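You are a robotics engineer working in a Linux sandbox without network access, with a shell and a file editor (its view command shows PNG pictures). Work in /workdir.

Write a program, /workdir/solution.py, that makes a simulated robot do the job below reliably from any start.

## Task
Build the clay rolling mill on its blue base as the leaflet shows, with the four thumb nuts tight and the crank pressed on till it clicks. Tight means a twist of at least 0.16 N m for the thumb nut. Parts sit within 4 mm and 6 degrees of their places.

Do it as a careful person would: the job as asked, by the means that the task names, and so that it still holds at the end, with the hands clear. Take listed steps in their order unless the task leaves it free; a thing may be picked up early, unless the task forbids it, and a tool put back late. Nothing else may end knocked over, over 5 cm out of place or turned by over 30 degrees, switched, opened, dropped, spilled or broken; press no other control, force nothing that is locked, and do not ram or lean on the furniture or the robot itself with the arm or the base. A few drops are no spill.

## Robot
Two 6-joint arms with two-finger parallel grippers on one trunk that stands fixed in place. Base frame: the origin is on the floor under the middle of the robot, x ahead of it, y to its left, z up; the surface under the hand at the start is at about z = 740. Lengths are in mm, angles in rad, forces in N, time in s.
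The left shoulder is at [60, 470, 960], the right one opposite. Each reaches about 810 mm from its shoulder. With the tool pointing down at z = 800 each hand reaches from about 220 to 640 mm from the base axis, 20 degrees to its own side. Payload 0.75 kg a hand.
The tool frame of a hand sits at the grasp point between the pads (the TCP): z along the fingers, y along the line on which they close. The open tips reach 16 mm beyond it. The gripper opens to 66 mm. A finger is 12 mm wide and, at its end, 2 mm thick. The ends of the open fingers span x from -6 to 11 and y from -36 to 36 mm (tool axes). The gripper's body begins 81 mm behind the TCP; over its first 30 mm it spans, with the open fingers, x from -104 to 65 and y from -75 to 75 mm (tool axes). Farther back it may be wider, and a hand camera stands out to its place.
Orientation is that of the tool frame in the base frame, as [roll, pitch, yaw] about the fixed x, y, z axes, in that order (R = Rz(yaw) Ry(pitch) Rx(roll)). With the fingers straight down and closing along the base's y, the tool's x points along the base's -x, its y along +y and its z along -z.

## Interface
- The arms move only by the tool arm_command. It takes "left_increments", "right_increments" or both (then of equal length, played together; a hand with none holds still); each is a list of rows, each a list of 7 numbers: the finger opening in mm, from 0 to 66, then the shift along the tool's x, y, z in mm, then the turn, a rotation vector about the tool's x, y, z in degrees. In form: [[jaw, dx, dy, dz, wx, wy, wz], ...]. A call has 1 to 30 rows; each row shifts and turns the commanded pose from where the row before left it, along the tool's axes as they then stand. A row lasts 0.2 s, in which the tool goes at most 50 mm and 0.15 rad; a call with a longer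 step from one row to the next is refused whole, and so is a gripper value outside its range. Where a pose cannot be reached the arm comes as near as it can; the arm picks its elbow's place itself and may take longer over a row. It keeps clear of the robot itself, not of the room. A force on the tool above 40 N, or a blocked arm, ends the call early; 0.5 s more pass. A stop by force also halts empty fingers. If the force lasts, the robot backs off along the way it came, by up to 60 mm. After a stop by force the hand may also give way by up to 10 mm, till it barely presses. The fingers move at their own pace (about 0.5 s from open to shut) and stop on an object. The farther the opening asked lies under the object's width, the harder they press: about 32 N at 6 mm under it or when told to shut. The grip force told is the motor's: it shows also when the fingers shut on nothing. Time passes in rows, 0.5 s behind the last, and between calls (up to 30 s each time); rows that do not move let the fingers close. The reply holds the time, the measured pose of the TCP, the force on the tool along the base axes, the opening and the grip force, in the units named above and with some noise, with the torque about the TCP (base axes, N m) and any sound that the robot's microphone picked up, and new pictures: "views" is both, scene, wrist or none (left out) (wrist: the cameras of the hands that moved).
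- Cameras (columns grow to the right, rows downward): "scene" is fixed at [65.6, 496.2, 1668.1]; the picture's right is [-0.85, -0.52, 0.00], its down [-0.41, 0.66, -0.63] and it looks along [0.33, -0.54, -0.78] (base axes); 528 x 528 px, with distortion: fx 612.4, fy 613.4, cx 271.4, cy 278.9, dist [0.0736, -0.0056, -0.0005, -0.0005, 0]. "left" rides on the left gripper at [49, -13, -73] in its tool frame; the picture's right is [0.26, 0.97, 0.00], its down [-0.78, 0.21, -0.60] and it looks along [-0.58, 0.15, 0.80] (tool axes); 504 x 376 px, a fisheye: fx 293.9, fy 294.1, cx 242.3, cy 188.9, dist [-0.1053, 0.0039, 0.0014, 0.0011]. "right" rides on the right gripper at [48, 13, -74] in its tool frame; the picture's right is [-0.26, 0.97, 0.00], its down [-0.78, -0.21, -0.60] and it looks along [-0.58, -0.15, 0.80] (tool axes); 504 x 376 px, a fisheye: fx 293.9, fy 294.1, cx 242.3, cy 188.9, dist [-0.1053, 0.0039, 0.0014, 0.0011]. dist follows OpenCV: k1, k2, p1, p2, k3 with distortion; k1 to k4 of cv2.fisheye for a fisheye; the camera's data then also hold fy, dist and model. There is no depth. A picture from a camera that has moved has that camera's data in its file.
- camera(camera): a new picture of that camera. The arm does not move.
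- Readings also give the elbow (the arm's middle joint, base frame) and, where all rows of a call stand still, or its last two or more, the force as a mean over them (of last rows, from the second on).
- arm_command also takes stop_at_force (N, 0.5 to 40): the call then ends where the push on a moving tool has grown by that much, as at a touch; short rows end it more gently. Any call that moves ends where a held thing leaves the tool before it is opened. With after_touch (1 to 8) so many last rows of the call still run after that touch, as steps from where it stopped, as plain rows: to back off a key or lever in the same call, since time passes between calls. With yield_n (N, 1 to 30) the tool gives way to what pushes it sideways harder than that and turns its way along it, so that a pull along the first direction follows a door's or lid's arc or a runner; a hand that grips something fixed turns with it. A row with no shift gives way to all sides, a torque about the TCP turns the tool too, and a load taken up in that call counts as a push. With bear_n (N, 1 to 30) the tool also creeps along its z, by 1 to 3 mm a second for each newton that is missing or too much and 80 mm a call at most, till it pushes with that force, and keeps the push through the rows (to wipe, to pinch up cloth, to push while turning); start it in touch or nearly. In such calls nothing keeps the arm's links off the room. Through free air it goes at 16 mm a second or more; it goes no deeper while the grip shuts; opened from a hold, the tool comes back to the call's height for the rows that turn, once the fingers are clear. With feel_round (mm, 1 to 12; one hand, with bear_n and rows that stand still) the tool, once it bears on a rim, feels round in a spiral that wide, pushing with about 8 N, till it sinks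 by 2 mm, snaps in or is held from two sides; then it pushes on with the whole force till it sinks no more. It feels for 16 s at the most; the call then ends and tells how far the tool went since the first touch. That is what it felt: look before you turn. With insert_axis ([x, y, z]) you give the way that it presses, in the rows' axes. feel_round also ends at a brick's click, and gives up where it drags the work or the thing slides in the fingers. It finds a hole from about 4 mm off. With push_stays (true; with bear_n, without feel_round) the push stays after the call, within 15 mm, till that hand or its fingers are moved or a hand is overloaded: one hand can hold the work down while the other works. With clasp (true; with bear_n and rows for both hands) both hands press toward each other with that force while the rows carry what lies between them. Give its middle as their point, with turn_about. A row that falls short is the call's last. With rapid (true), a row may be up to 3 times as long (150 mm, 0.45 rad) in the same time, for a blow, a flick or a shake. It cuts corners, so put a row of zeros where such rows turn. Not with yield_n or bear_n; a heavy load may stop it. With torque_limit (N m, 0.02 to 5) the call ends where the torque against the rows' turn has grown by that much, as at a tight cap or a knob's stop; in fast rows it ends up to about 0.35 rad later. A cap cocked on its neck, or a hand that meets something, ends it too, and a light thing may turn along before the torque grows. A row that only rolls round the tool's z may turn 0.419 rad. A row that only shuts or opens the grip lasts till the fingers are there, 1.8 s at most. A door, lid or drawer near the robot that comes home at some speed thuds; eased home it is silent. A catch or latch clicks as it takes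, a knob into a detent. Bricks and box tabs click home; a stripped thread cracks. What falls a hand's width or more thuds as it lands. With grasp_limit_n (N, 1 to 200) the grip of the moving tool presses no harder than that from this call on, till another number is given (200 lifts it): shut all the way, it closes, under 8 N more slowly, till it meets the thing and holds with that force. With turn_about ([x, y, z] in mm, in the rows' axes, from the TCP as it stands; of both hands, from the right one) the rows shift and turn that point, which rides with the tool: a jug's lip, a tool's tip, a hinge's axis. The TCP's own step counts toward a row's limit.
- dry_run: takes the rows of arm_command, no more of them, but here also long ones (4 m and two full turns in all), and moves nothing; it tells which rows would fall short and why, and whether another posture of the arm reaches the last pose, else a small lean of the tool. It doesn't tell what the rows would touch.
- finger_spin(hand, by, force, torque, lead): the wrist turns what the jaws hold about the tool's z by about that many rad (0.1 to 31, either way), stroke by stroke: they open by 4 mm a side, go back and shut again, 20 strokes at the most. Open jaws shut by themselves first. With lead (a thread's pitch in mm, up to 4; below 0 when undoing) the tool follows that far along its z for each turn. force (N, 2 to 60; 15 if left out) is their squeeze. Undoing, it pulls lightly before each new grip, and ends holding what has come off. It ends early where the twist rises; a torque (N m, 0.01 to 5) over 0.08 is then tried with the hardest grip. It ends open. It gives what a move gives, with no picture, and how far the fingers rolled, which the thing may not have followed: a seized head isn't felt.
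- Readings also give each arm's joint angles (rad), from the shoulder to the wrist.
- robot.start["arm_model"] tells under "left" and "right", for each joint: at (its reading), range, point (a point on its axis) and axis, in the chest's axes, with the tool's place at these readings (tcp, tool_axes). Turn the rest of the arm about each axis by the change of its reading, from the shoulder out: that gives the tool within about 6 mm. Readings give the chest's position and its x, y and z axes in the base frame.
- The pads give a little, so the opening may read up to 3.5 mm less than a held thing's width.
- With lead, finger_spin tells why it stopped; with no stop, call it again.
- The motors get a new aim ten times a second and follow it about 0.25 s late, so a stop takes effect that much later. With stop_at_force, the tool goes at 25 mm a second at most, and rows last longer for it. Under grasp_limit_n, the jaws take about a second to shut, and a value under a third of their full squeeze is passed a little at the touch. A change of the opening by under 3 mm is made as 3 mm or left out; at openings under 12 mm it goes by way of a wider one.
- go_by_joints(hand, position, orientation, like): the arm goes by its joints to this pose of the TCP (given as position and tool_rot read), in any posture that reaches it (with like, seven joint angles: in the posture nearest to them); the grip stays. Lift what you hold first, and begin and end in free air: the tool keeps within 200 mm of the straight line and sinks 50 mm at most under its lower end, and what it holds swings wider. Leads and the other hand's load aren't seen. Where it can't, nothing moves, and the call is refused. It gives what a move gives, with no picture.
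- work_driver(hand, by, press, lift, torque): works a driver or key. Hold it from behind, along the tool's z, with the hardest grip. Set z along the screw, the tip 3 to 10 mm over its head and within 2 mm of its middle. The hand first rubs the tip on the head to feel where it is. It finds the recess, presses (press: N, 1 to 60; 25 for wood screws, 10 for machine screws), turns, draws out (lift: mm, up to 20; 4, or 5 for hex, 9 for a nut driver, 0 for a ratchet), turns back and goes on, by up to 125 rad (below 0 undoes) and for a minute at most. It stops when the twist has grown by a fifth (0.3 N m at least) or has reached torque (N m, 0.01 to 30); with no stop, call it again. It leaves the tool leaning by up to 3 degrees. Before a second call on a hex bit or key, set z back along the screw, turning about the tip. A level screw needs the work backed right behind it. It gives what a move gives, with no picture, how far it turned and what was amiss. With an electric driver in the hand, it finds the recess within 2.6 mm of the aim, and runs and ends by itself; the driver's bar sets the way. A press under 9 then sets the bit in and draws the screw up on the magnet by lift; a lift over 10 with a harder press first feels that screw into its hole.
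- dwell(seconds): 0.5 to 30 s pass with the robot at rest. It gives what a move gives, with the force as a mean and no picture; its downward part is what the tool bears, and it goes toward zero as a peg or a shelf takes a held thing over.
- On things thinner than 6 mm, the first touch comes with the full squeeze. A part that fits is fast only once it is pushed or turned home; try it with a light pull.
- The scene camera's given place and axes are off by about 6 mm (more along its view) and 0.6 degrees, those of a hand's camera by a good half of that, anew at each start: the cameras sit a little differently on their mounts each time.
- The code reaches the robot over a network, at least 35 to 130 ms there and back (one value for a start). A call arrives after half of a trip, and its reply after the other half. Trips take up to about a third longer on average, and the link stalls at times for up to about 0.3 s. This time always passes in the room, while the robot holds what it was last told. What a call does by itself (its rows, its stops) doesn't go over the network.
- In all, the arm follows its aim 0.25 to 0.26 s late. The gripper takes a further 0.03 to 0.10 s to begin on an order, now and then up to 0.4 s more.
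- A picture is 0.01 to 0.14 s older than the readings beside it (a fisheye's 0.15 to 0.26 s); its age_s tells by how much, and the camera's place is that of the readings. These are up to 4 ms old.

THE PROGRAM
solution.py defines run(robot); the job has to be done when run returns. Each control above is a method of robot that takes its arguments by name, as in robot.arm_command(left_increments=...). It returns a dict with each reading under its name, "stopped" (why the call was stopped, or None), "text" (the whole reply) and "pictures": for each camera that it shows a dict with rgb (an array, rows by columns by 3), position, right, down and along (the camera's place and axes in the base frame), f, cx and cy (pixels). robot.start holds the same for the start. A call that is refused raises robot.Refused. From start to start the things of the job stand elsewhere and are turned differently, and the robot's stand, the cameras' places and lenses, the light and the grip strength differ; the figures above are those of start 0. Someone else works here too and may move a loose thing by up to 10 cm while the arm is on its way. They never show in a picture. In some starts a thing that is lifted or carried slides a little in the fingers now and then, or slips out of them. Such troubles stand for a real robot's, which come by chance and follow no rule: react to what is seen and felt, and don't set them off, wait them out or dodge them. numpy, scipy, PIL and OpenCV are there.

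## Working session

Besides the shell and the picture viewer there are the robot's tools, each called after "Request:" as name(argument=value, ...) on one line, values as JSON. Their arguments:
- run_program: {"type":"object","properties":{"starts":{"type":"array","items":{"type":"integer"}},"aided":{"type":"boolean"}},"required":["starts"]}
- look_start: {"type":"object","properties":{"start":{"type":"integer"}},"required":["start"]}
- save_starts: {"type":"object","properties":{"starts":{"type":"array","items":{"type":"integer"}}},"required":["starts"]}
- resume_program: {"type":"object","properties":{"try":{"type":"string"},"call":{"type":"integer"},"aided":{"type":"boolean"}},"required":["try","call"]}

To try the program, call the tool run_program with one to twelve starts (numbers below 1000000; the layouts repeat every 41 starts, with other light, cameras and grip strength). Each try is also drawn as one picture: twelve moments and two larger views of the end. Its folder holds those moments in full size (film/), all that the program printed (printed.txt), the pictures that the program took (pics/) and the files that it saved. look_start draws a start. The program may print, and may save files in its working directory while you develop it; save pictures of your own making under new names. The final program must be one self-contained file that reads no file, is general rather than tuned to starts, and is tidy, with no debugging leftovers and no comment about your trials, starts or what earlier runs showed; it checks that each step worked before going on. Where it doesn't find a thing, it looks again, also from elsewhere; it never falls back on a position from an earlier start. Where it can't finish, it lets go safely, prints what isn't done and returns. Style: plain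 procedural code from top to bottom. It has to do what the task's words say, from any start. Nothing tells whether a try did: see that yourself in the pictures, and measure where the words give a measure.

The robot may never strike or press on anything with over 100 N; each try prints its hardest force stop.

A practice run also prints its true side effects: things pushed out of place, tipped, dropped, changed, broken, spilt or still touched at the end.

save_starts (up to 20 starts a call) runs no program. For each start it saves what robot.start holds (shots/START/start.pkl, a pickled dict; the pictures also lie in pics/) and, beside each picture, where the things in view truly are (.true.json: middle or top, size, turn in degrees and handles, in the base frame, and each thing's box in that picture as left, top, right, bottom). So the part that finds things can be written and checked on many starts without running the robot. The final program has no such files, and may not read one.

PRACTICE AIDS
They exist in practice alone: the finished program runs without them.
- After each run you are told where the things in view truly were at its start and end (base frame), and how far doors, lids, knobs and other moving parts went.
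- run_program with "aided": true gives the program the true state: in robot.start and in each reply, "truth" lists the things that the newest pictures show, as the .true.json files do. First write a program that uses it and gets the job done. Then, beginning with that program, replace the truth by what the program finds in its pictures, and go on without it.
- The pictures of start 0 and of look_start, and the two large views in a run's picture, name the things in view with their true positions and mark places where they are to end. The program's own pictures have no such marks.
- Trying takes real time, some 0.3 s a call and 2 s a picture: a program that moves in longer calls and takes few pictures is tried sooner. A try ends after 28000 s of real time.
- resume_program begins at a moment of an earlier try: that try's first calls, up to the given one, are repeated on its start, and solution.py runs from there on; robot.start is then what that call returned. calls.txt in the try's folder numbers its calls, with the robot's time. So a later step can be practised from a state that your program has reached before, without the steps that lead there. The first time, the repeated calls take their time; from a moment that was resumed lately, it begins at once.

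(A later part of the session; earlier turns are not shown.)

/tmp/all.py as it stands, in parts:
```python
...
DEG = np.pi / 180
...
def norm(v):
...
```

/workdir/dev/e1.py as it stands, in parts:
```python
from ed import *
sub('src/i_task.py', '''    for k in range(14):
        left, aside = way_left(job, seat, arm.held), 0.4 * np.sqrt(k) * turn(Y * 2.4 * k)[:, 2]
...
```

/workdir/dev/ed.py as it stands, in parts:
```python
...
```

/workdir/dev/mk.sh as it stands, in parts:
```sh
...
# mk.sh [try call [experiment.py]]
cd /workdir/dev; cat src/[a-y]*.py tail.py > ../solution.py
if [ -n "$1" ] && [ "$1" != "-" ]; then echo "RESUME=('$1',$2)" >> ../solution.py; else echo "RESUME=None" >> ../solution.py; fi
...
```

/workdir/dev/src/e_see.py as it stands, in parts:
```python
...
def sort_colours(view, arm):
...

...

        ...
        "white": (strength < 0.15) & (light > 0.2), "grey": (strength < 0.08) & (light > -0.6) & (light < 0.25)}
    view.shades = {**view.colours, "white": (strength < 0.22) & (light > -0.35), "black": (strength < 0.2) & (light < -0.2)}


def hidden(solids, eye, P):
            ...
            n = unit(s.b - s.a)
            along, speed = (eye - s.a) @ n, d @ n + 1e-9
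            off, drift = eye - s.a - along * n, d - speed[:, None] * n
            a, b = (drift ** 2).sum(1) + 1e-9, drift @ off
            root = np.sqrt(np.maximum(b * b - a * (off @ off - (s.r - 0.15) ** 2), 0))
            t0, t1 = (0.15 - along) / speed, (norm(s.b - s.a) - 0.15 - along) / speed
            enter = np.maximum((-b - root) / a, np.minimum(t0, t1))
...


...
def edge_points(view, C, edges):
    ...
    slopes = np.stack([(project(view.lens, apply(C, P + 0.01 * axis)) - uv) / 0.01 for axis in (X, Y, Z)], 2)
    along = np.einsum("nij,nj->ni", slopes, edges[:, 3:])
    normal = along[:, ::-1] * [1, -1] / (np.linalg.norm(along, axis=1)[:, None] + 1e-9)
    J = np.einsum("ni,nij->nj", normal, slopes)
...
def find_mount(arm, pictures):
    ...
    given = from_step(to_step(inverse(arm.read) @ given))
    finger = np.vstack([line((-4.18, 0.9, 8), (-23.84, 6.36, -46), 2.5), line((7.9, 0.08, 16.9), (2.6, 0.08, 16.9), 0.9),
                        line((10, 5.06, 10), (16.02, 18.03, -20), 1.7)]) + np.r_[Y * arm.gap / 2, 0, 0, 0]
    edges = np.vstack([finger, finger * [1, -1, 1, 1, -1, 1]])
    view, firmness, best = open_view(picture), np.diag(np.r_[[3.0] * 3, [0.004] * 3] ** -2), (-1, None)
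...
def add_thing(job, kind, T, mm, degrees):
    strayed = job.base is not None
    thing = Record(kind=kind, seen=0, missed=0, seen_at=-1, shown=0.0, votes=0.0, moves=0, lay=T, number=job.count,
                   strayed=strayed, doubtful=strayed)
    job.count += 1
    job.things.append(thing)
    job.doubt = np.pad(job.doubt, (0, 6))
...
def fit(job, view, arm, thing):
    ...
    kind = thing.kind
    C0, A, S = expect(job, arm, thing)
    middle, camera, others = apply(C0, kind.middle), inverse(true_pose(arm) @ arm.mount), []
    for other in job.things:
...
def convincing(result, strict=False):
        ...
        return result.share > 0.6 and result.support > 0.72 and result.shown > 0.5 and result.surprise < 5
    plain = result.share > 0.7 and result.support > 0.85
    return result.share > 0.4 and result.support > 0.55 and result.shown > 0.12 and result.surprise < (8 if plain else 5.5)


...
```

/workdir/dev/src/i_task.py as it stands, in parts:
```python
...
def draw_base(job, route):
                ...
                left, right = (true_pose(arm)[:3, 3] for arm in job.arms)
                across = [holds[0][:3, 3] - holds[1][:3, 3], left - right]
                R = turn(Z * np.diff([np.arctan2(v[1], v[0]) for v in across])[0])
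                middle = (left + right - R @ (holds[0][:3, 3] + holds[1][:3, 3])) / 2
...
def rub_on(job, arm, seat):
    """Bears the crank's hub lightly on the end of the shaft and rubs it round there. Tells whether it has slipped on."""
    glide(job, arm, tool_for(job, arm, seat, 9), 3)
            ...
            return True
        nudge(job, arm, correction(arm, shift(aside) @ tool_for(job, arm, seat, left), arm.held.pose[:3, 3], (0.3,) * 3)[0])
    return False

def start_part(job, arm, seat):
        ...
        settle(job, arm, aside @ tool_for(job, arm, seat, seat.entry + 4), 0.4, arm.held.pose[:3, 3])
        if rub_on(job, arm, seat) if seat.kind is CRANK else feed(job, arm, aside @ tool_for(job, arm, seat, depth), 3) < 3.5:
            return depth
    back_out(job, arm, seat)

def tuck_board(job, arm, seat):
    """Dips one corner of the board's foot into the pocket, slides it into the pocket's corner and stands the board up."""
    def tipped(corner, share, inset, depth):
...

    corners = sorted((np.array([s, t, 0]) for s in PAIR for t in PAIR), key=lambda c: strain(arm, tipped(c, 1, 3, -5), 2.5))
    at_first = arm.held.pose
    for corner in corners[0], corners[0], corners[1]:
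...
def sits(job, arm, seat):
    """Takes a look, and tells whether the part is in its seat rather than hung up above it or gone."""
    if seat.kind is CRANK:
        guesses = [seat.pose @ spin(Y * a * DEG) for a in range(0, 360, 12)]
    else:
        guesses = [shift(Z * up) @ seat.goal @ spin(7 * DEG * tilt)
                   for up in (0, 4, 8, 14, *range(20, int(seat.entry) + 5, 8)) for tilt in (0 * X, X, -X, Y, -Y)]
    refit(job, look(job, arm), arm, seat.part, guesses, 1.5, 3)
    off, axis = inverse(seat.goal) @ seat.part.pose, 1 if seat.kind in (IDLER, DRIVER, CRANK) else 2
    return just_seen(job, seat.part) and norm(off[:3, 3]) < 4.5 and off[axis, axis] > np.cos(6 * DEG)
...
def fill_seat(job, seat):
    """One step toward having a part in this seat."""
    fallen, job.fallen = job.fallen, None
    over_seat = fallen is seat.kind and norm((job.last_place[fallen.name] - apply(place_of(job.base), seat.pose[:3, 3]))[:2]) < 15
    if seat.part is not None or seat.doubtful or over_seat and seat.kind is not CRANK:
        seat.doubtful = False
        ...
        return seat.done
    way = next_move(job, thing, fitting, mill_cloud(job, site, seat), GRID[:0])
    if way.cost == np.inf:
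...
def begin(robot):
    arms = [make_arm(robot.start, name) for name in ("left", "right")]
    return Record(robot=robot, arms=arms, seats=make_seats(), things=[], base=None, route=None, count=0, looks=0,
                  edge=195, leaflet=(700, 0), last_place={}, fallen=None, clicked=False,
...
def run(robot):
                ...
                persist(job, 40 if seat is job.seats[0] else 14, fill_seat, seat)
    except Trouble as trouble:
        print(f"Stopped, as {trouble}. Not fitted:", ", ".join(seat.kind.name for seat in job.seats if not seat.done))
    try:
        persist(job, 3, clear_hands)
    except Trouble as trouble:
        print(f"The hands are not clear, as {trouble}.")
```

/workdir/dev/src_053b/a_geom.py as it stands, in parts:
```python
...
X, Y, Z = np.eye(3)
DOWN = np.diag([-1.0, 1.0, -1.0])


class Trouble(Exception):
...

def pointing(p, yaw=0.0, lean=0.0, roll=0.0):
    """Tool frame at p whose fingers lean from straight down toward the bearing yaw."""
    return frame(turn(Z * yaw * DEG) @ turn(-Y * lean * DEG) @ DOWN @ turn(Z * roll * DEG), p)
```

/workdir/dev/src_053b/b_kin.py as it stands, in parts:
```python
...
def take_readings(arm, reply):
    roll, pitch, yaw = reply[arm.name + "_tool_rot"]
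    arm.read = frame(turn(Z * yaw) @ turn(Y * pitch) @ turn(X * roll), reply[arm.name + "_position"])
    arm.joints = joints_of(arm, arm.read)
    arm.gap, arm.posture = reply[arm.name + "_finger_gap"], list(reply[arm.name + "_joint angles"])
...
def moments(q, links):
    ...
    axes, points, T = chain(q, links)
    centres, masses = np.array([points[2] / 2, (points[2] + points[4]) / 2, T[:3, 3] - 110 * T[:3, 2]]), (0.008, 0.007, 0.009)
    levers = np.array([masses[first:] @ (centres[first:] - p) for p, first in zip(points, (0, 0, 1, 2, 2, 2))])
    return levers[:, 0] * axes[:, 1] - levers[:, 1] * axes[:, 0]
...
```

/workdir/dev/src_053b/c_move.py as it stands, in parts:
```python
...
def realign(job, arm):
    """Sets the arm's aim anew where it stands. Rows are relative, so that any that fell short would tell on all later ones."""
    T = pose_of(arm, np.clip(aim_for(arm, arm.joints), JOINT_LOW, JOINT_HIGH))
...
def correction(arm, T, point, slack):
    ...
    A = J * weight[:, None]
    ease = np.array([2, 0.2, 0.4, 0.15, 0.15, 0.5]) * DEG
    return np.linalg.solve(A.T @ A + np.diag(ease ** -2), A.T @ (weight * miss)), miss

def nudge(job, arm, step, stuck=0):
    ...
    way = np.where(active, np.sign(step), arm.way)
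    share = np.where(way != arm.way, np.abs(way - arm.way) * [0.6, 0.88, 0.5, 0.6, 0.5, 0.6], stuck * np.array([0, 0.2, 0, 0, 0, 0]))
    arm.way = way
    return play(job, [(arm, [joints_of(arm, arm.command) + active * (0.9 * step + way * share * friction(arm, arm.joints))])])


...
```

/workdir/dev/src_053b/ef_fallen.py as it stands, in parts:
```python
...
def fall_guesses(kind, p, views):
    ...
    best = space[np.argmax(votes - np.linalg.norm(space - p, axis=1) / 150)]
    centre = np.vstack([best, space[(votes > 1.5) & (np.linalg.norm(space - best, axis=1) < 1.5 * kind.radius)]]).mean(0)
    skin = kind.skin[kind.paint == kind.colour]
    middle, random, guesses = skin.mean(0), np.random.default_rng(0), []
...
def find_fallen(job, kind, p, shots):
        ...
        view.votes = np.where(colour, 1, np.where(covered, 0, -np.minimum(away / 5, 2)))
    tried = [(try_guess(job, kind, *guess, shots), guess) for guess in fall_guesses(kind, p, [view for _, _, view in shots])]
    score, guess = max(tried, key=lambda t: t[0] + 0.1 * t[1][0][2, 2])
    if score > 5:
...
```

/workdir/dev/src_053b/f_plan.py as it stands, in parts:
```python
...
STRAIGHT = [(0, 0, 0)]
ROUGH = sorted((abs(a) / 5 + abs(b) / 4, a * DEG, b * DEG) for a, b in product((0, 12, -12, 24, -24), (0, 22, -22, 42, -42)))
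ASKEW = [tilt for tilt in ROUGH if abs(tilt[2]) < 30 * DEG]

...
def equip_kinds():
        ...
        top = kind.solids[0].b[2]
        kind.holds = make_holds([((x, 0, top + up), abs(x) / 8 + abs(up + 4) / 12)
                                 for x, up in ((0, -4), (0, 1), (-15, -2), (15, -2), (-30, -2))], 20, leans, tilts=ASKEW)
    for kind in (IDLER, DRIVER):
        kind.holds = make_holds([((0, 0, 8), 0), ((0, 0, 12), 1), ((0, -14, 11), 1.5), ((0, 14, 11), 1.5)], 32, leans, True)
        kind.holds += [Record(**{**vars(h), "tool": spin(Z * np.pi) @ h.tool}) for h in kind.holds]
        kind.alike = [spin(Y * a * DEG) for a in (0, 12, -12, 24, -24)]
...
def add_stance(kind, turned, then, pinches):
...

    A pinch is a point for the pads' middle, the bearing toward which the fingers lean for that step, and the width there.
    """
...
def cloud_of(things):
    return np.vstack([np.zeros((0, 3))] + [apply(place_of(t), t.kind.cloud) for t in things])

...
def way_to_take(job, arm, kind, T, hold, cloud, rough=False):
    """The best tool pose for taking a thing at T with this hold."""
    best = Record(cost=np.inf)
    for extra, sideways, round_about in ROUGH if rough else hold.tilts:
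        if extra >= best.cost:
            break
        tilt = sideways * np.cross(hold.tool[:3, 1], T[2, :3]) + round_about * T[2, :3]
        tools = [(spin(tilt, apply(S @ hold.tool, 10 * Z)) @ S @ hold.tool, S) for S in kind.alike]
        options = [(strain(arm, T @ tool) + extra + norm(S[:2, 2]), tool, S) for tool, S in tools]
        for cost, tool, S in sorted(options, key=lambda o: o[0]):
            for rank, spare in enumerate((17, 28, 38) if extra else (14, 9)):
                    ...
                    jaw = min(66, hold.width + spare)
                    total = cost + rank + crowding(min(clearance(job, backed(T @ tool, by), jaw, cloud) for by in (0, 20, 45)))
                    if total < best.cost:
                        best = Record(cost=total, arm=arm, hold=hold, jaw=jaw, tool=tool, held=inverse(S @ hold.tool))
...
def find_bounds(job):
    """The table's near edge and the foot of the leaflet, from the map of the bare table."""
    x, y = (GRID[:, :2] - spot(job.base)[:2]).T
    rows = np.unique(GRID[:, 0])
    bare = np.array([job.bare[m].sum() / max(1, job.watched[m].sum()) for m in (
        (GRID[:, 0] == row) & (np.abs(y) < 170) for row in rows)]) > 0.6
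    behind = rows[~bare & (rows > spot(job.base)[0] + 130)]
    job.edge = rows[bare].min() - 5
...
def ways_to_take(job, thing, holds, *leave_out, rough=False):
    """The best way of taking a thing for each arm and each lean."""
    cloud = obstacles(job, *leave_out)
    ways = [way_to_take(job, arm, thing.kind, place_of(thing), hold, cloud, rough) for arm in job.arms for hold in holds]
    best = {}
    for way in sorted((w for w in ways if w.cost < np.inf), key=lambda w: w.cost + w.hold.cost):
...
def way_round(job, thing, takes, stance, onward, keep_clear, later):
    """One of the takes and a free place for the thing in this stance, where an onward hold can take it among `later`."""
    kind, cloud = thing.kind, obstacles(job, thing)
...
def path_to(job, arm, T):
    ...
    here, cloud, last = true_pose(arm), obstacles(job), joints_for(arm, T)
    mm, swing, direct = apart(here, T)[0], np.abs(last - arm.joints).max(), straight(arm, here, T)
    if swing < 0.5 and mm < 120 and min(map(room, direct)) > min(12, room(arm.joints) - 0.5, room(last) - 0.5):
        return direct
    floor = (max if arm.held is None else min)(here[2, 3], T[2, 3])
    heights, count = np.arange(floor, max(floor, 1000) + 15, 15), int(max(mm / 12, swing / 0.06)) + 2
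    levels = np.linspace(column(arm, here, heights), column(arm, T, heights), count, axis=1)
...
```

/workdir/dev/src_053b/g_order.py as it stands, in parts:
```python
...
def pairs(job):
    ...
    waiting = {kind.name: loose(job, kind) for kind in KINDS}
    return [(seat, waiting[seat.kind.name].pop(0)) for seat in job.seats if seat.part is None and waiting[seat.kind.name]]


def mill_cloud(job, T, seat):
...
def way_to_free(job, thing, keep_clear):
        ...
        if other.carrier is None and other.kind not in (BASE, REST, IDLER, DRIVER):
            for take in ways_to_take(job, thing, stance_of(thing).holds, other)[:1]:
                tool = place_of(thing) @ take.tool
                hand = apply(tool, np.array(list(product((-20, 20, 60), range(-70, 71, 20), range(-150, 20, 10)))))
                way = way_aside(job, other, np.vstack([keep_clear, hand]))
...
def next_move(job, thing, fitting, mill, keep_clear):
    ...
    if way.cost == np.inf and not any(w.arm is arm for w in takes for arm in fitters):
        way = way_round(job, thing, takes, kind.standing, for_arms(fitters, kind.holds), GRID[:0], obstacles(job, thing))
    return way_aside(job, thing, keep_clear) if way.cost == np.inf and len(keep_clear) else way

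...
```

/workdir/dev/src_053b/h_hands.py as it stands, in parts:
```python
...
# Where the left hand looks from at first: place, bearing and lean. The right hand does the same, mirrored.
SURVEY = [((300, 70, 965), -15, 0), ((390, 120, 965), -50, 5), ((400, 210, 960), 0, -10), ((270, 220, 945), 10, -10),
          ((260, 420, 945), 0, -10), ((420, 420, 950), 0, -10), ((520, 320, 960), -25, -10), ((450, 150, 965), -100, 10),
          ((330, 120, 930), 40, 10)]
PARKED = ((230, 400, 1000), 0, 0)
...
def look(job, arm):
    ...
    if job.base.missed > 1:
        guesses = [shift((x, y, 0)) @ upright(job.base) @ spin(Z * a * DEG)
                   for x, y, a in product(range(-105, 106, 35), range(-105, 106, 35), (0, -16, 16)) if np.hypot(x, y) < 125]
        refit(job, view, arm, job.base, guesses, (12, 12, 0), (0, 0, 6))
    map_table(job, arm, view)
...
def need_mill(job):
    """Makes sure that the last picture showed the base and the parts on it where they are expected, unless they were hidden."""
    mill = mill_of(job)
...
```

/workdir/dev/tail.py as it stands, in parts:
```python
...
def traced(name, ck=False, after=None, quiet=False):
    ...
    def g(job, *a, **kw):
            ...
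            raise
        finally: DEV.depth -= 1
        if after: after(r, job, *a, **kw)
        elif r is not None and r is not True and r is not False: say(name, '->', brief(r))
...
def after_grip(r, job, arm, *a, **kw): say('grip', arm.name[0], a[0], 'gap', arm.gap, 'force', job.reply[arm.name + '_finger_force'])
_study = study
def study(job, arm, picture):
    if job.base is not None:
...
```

```bash
cd /workdir/dev && python3 - <<'E'
from ed import *
A,B,C,D,E_,EF,F,G,H,I=['src/'+n+'.py' for n in 'a_geom b_kin c_move d_kit e_see ef_fallen f_plan g_order h_hands i_task'.split()]
sub(A,'''def pointing(p, yaw=0.0, lean=0.0, roll=0.0):''','''def pointing(p, yaw=0.0, lean=0.0):''')
sub(A,''' @ DOWN @ turn(Z * roll * DEG), p)''',''' @ DOWN, p)''')
sub(B,'''    roll, pitch, yaw = reply[arm.name + "_tool_rot"]
    arm.read = frame(turn(Z * yaw) @ turn(Y * pitch) @ turn(X * roll), reply[arm.name + "_position"])
''','''    a, b, c = reply[arm.name + "_tool_rot"]
    arm.read = frame(turn(Z * c) @ turn(Y * b) @ turn(X * a), reply[arm.name + "_position"])
''')
sub(B,'''    centres, masses = np.array([points[2] / 2, (points[2] + points[4]) / 2, T[:3, 3] - 110 * T[:3, 2]]), (0.008, 0.007, 0.009)
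''','''    centres = np.array([points[2] / 2, (points[2] + points[4]) / 2, T[:3, 3] - 110 * T[:3, 2]])
    masses = 0.008, 0.007, 0.009
''')
sub(C,'''"""Sets the arm's aim anew where it stands. Rows are relative, so that any that fell short would tell on all later ones."""''',
 '''"""Sets the arm's aim anew where it stands. Rows are relative: one that fell short would tell on all others."""''')
sub(C,'''    share = np.where(way != arm.way, np.abs(way - arm.way) * [0.6, 0.88, 0.5, 0.6, 0.5, 0.6], stuck * np.array([0, 0.2, 0, 0, 0, 0]))
    arm.way = way
    return play(job, [(arm, [joints_of(arm, arm.command) + active * (0.9 * step + way * share * friction(arm, arm.joints))])])
''','''    turning_round = np.abs(way - arm.way) * [0.6, 0.88, 0.5, 0.6, 0.5, 0.6]
    share = np.where(way != arm.way, turning_round, stuck * np.array([0, 0.2, 0, 0, 0, 0]))
    arm.way, step = way, active * (0.9 * step + way * share * friction(arm, arm.joints))
    return play(job, [(arm, [joints_of(arm, arm.command) + step])])
''')
sub(C,'''    ease = np.array([2, 0.2, 0.4, 0.15, 0.15, 0.5]) * DEG
    return np.linalg.solve(A.T @ A + np.diag(ease ** -2)''','''    freedom = np.array([2, 0.2, 0.4, 0.15, 0.15, 0.5]) * DEG
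    return np.linalg.solve(A.T @ A + np.diag(freedom ** -2)''')
sub(E_,'''    view.shades = {**view.colours, "white": (strength < 0.22) & (light > -0.35), "black": (strength < 0.2) & (light < -0.2)}
''','''    view.shades = {**view.colours, "white": (strength < 0.22) & (light > -0.35),
                   "black": (strength < 0.2) & (light < -0.2)}
''')
sub(E_,'''    finger = np.vstack([line((-4.18, 0.9, 8), (-23.84, 6.36, -46), 2.5), line((7.9, 0.08, 16.9), (2.6, 0.08, 16.9), 0.9),
''','''    finger = np.vstack([line((-4.18, 0.9, 8), (-23.84, 6.36, -46), 2.5),
                        line((7.9, 0.08, 16.9), (2.6, 0.08, 16.9), 0.9),
''')
sub(E_,'''    plain = result.share > 0.7 and result.support > 0.85
    return result.share > 0.4 and result.support > 0.55 and result.shown > 0.12 and result.surprise < (8 if plain else 5.5)
''','''    allowed = 8 if result.share > 0.7 and result.support > 0.85 else 5.5
    return result.share > 0.4 and result.support > 0.55 and result.shown > 0.12 and result.surprise < allowed
''')
sub(E_,'''            along, speed = (eye - s.a) @ n, d @ n + 1e-9
            off, drift = eye - s.a - along * n, d - speed[:, None] * n''','''            level, speed = (eye - s.a) @ n, d @ n + 1e-9
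            off, drift = eye - s.a - level * n, d - speed[:, None] * n''')
sub(E_,'''(0.15 - along) / speed, (norm(s.b - s.a) - 0.15 - along) / speed''','''(0.15 - level) / speed, (norm(s.b - s.a) - 0.15 - level) / speed''')
sub(E_,'''    along = np.einsum("nij,nj->ni", slopes, edges[:, 3:])
    normal = along[:, ::-1] * [1, -1] / (np.linalg.norm(along, axis=1)[:, None] + 1e-9)''','''    tangent = np.einsum("nij,nj->ni", slopes, edges[:, 3:])
    normal = tangent[:, ::-1] * [1, -1] / (np.linalg.norm(tangent, axis=1)[:, None] + 1e-9)''')
sub(E_,'''    C0, A, S = expect(job, arm, thing)
    middle''','''    C0, _, S = expect(job, arm, thing)
    middle''')
sub(E_,'''lay=T, number=job.count,
                   strayed=strayed, doubtful=strayed)
    job.count += 1
''','''lay=T,
                   strayed=strayed, doubtful=strayed)
''')
sub(EF,'''    centre = np.vstack([best, space[(votes > 1.5) & (np.linalg.norm(space - best, axis=1) < 1.5 * kind.radius)]]).mean(0)
''','''    patch = space[(votes > 1.5) & (np.linalg.norm(space - best, axis=1) < 1.5 * kind.radius)]
    centre = np.vstack([best, patch]).mean(0)
''')
sub(EF,'''    tried = [(try_guess(job, kind, *guess, shots), guess) for guess in fall_guesses(kind, p, [view for _, _, view in shots])]
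''','''    guesses = fall_guesses(kind, p, [view for _, _, view in shots])
    tried = [(try_guess(job, kind, *guess, shots), guess) for guess in guesses]
''')
sub(F,'''ROUGH = sorted((abs(a) / 5 + abs(b) / 4, a * DEG, b * DEG) for a, b in product((0, 12, -12, 24, -24), (0, 22, -22, 42, -42)))''',
'''ROUGH = sorted((abs(a) / 5 + abs(b) / 4, a * DEG, b * DEG)
               for a, b in product((0, 12, -12, 24, -24), (0, 22, -22, 42, -42)))''')
sub(F,'''        kind.holds = make_holds([((x, 0, top + up), abs(x) / 8 + abs(up + 4) / 12)
                                 for x, up in ((0, -4), (0, 1), (-15, -2), (15, -2), (-30, -2))], 20, leans, tilts=ASKEW)
''','''        points = [((x, 0, top + up), abs(x) / 8 + abs(up + 4) / 12)
                  for x, up in ((0, -4), (0, 1), (-15, -2), (15, -2), (-30, -2))]
        kind.holds = make_holds(points, 20, leans, tilts=ASKEW)
''')
sub(F,'''        kind.holds = make_holds([((0, 0, 8), 0), ((0, 0, 12), 1), ((0, -14, 11), 1.5), ((0, 14, 11), 1.5)], 32, leans, True)
''','''        points = [((0, 0, 8), 0), ((0, 0, 12), 1), ((0, -14, 11), 1.5), ((0, 14, 11), 1.5)]
        kind.holds = make_holds(points, 32, leans, True)
''')
sub(F,'''A pinch is a point for the pads' middle, the bearing toward which the fingers lean for that step, and the width there.''',
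 '''A pinch is a point for the pads' middle, the bearing toward which the fingers lean, and the width there.''')
sub(F,'''                    total = cost + rank + crowding(min(clearance(job, backed(T @ tool, by), jaw, cloud) for by in (0, 20, 45)))
''','''                    room = min(clearance(job, backed(T @ tool, by), jaw, cloud) for by in (0, 20, 45))
                    total = cost + rank + crowding(room)
''')
sub(F,'''    best = Record(cost=np.inf)
    for cost, k in sorted((strain(arm, shift(Z * rise) @ T @ tool, grace) + extra, k) for k, (T, extra) in enumerate(goals)):
        T = goals[k][0]
        for drop in drops:
            if cost + drop / 8 < best.cost:
                room = grace + min(clearance(job, shift(Z * (drop + up)) @ T @ tool, width + 4, cloud) for up in (0, rise / 2))
''','''    best = Record(cost=np.inf)
    options = [(strain(arm, shift(Z * rise) @ T @ tool, grace) + extra, T) for T, extra in goals]
    for cost, T in sorted(options, key=lambda o: o[0]):
        for drop in drops:
            if cost + drop / 8 < best.cost:
                room = grace + min(clearance(job, shift(Z * up) @ T @ tool, width + 4, cloud)
                                   for up in (drop, drop + rise / 2))
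''')
sub(F,'''    cloud = obstacles(job, *leave_out)
    ways = [way_to_take(job, arm, thing.kind, place_of(thing), hold, cloud, rough) for arm in job.arms for hold in holds]
''','''    cloud, T = obstacles(job, *leave_out), place_of(thing)
    ways = [way_to_take(job, arm, thing.kind, T, hold, cloud, rough) for arm in job.arms for hold in holds]
''')
sub(F,'''"""One of the takes and a free place for the thing in this stance, where an onward hold can take it among `later`."""''',
 '''"""One of the takes, and a free place for the thing in this stance where an onward hold takes it among `later`."""''')
sub(F,'''    mm, swing, direct = apart(here, T)[0], np.abs(last - arm.joints).max(), straight(arm, here, T)
    if swing < 0.5''','''    mm, angle, direct = apart(here, T)[0], np.abs(last - arm.joints).max(), straight(arm, here, T)
    if angle < 0.5''')
sub(F,'max(mm / 12, swing / 0.06)','max(mm / 12, angle / 0.06)')
sub(F,'''    x, y = (GRID[:, :2] - spot(job.base)[:2]).T
    rows = np.unique(GRID[:, 0])
    bare = np.array([job.bare[m].sum() / max(1, job.watched[m].sum()) for m in (
        (GRID[:, 0] == row) & (np.abs(y) < 170) for row in rows)]) > 0.6
''','''    rows = np.unique(GRID[:, 0])
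    strips = [(GRID[:, 0] == row) & (np.abs(GRID[:, 1] - spot(job.base)[1]) < 170) for row in rows]
    bare = np.array([job.bare[strip].sum() / max(1, job.watched[strip].sum()) for strip in strips]) > 0.6
''')
sub(G,'''    return [(seat, waiting[seat.kind.name].pop(0)) for seat in job.seats if seat.part is None and waiting[seat.kind.name]]
''','''    return [(seat, waiting[seat.kind.name].pop(0))
            for seat in job.seats if seat.part is None and waiting[seat.kind.name]]
''')
sub(G,'''        way = way_round(job, thing, takes, kind.standing, for_arms(fitters, kind.holds), GRID[:0], obstacles(job, thing))
''','''        onward = for_arms(fitters, kind.holds)
        way = way_round(job, thing, takes, kind.standing, onward, NO_POINTS, obstacles(job, thing))
''')
sub(G,'''            for take in ways_to_take(job, thing, stance_of(thing).holds, other)[:1]:
                tool = place_of(thing) @ take.tool
''','''            for freed in ways_to_take(job, thing, stance_of(thing).holds, other)[:1]:
                tool = place_of(thing) @ freed.tool
''')
sub(A,'''DOWN = np.diag([-1.0, 1.0, -1.0])
''','''DOWN = np.diag([-1.0, 1.0, -1.0])
NO_POINTS = np.zeros((0, 3))
''')
sub(F,'np.vstack([np.zeros((0, 3))] +','np.vstack([NO_POINTS] +')
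sub(I,'GRID[:0]','NO_POINTS')
sub(H,'''SURVEY = [((300, 70, 965), -15, 0), ((390, 120, 965), -50, 5), ((400, 210, 960), 0, -10), ((270, 220, 945), 10, -10),
          ((260, 420, 945), 0, -10), ((420, 420, 950), 0, -10), ((520, 320, 960), -25, -10), ((450, 150, 965), -100, 10),
          ((330, 120, 930), 40, 10)]''','''SURVEY = [((300, 70, 965), -15, 0), ((390, 120, 965), -50, 5), ((400, 210, 960), 0, -10),
          ((270, 220, 945), 10, -10), ((260, 420, 945), 0, -10), ((420, 420, 950), 0, -10),
          ((520, 320, 960), -25, -10), ((450, 150, 965), -100, 10), ((330, 120, 930), 40, 10)]''')
sub(H,'''        guesses = [shift((x, y, 0)) @ upright(job.base) @ spin(Z * a * DEG)
                   for x, y, a in product(range(-105, 106, 35), range(-105, 106, 35), (0, -16, 16)) if np.hypot(x, y) < 125]
''','''        steps = range(-105, 106, 35)
        guesses = [shift((x, y, 0)) @ upright(job.base) @ spin(Z * a * DEG)
                   for x, y, a in product(steps, steps, (0, -16, 16)) if np.hypot(x, y) < 125]
''')
sub(H,'''"""Makes sure that the last picture showed the base and the parts on it where they are expected, unless they were hidden."""''',
 '''"""Makes sure that the last picture showed the base and its parts as expected, unless they were hidden."""''')
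sub(I,'''"""Bears the crank's hub lightly on the end of the shaft and rubs it round there. Tells whether it has slipped on."""''',
 '''"""Bears the crank's hub lightly on the end of the shaft and rubs it round. Tells whether it has slipped on."""''')
sub(I,'''        nudge(job, arm, correction(arm, shift(aside) @ tool_for(job, arm, seat, left), arm.held.pose[:3, 3], (0.3,) * 3)[0])
''','''        T = shift(aside) @ tool_for(job, arm, seat, left)
        nudge(job, arm, correction(arm, T, arm.held.pose[:3, 3], (0.3,) * 3)[0])
''')
sub(I,'''        if rub_on(job, arm, seat) if seat.kind is CRANK else feed(job, arm, aside @ tool_for(job, arm, seat, depth), 3) < 3.5:
            return depth
''','''        if seat.kind is CRANK:
            entered = rub_on(job, arm, seat)
        else:
            entered = feed(job, arm, aside @ tool_for(job, arm, seat, depth), 3) < 3.5
        if entered:
            return depth
''')
sub(I,'''"""Dips one corner of the board's foot into the pocket, slides it into the pocket's corner and stands the board up."""''',
 '''"""Dips a corner of the board's foot into the pocket, slides it into the pocket's corner and stands it up."""''')
sub(I,'''    corners = sorted((np.array([s, t, 0]) for s in PAIR for t in PAIR), key=lambda c: strain(arm, tipped(c, 1, 3, -5), 2.5))
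''','''    corners = [np.array([s, t, 0]) for s in PAIR for t in PAIR]
    corners.sort(key=lambda corner: strain(arm, tipped(corner, 1, 3, -5), 2.5))
''')
sub(I,'''    fallen, job.fallen = job.fallen, None
    over_seat = fallen is seat.kind and norm((job.last_place[fallen.name] - apply(place_of(job.base), seat.pose[:3, 3]))[:2]) < 15
''','''    fallen, job.fallen, p = job.fallen, None, apply(place_of(job.base), seat.pose[:3, 3])
    over_seat = fallen is seat.kind and norm((job.last_place[fallen.name] - p)[:2]) < 15
''')
sub(I,'''                across = [holds[0][:3, 3] - holds[1][:3, 3], left - right]
                R = turn(Z * np.diff([np.arctan2(v[1], v[0]) for v in across])[0])''','''                spans = [holds[0][:3, 3] - holds[1][:3, 3], left - right]
                R = turn(Z * np.diff([np.arctan2(v[1], v[0]) for v in spans])[0])''')
sub(I,'route=None, count=0, looks=0','route=None, looks=0')
sub('tail.py','''_study = study
''','''_add_thing = add_thing
def add_thing(job, *a):
    t = _add_thing(job, *a); t.number = job.count = vars(job).get('count', 0); job.count += 1; return t
_study = study
''')
import re,glob
for k,f in enumerate(sorted(glob.glob('src/[a-y]*.py'))):
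    s=open(f).read().strip('\n')+'\n'
    open(f,'w').write(('\n\n' if k else '')+s)
E
grep -n "pointing(" src/*.py | grep -vE "def pointing" | cut -c1-150; grep -nE '^.{121,}$' src/[a-y]*.py | wc -l; ./mk.sh
```

```text
src/f_plan.py:20:    base = pointing((0, 0, 0), 90.0 * closes_along_x)
src/f_plan.py:46:        NUT.holds += make_holds([(apply(pointing(Z * 12, 0, lean), (-3.5, 0, -9 - lean / 20)), 0)], 25, (lean,))
src/f_plan.py:50:        tip = pointing((21 + 0.12 * lean, -20, 2), 90 - 90 * side, side * lean)
src/f_plan.py:77:        tool = pointing(p, bearing + 180 * (lean < 0), lean) @ shift((-3.5, 0, -9))
src/g_order.py:69:    tools = [pointing(apply(T, (s * STUD_X, t * STUD_Y, STUD_TOP + 30))) for s in PAIR for t in PAIR]
src/g_order.py:70:    tools.append(pointing(apply(T, (POCKET_X - 25, 0, 80))))
src/g_order.py:91:        tool = pointing((-STUD_X, arm.side * STUD_Y, height), -arm.side * yaw, lean)
src/h_hands.py:13:    return pointing(np.multiply(p, (1, arm.side, 1)), arm.side * yaw, lean)
src/h_hands.py:93:            wish = pointing(p, yaw, lean) @ shift((25 + far / 12, 0, -far))
0
```

```bash
cd /workdir/dev && python3 - <<'E'
from ed import *
sub('tail.py','''            raise
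        finally: DEV.depth -= 1''','''            raise
        except Exception as t:
            if not hasattr(t, 'said'): say('Error', traceback.format_exc()); t.said = 1
            raise
        finally: DEV.depth -= 1''')
sub('src/i_task.py','''    except Trouble as trouble:
        print(f"Stopped, as {trouble}. Not fitted:", ", ".join(seat.kind.name for seat in job.seats if not seat.done))
    try:
        persist(job, 3, clear_hands)
    except Trouble as trouble:
        print(f"The hands are not clear, as {trouble}.")''','''    except Exception as trouble:
        print(f"Stopped: {trouble}. Not fitted:", ", ".join(seat.kind.name for seat in job.seats if not seat.done))
    try:
        persist(job, 3, clear_hands)
    except Trouble as trouble:
        print(f"The hands are not clear: {trouble}.")''')
E
./mk.sh
```

```text
(no output)
```

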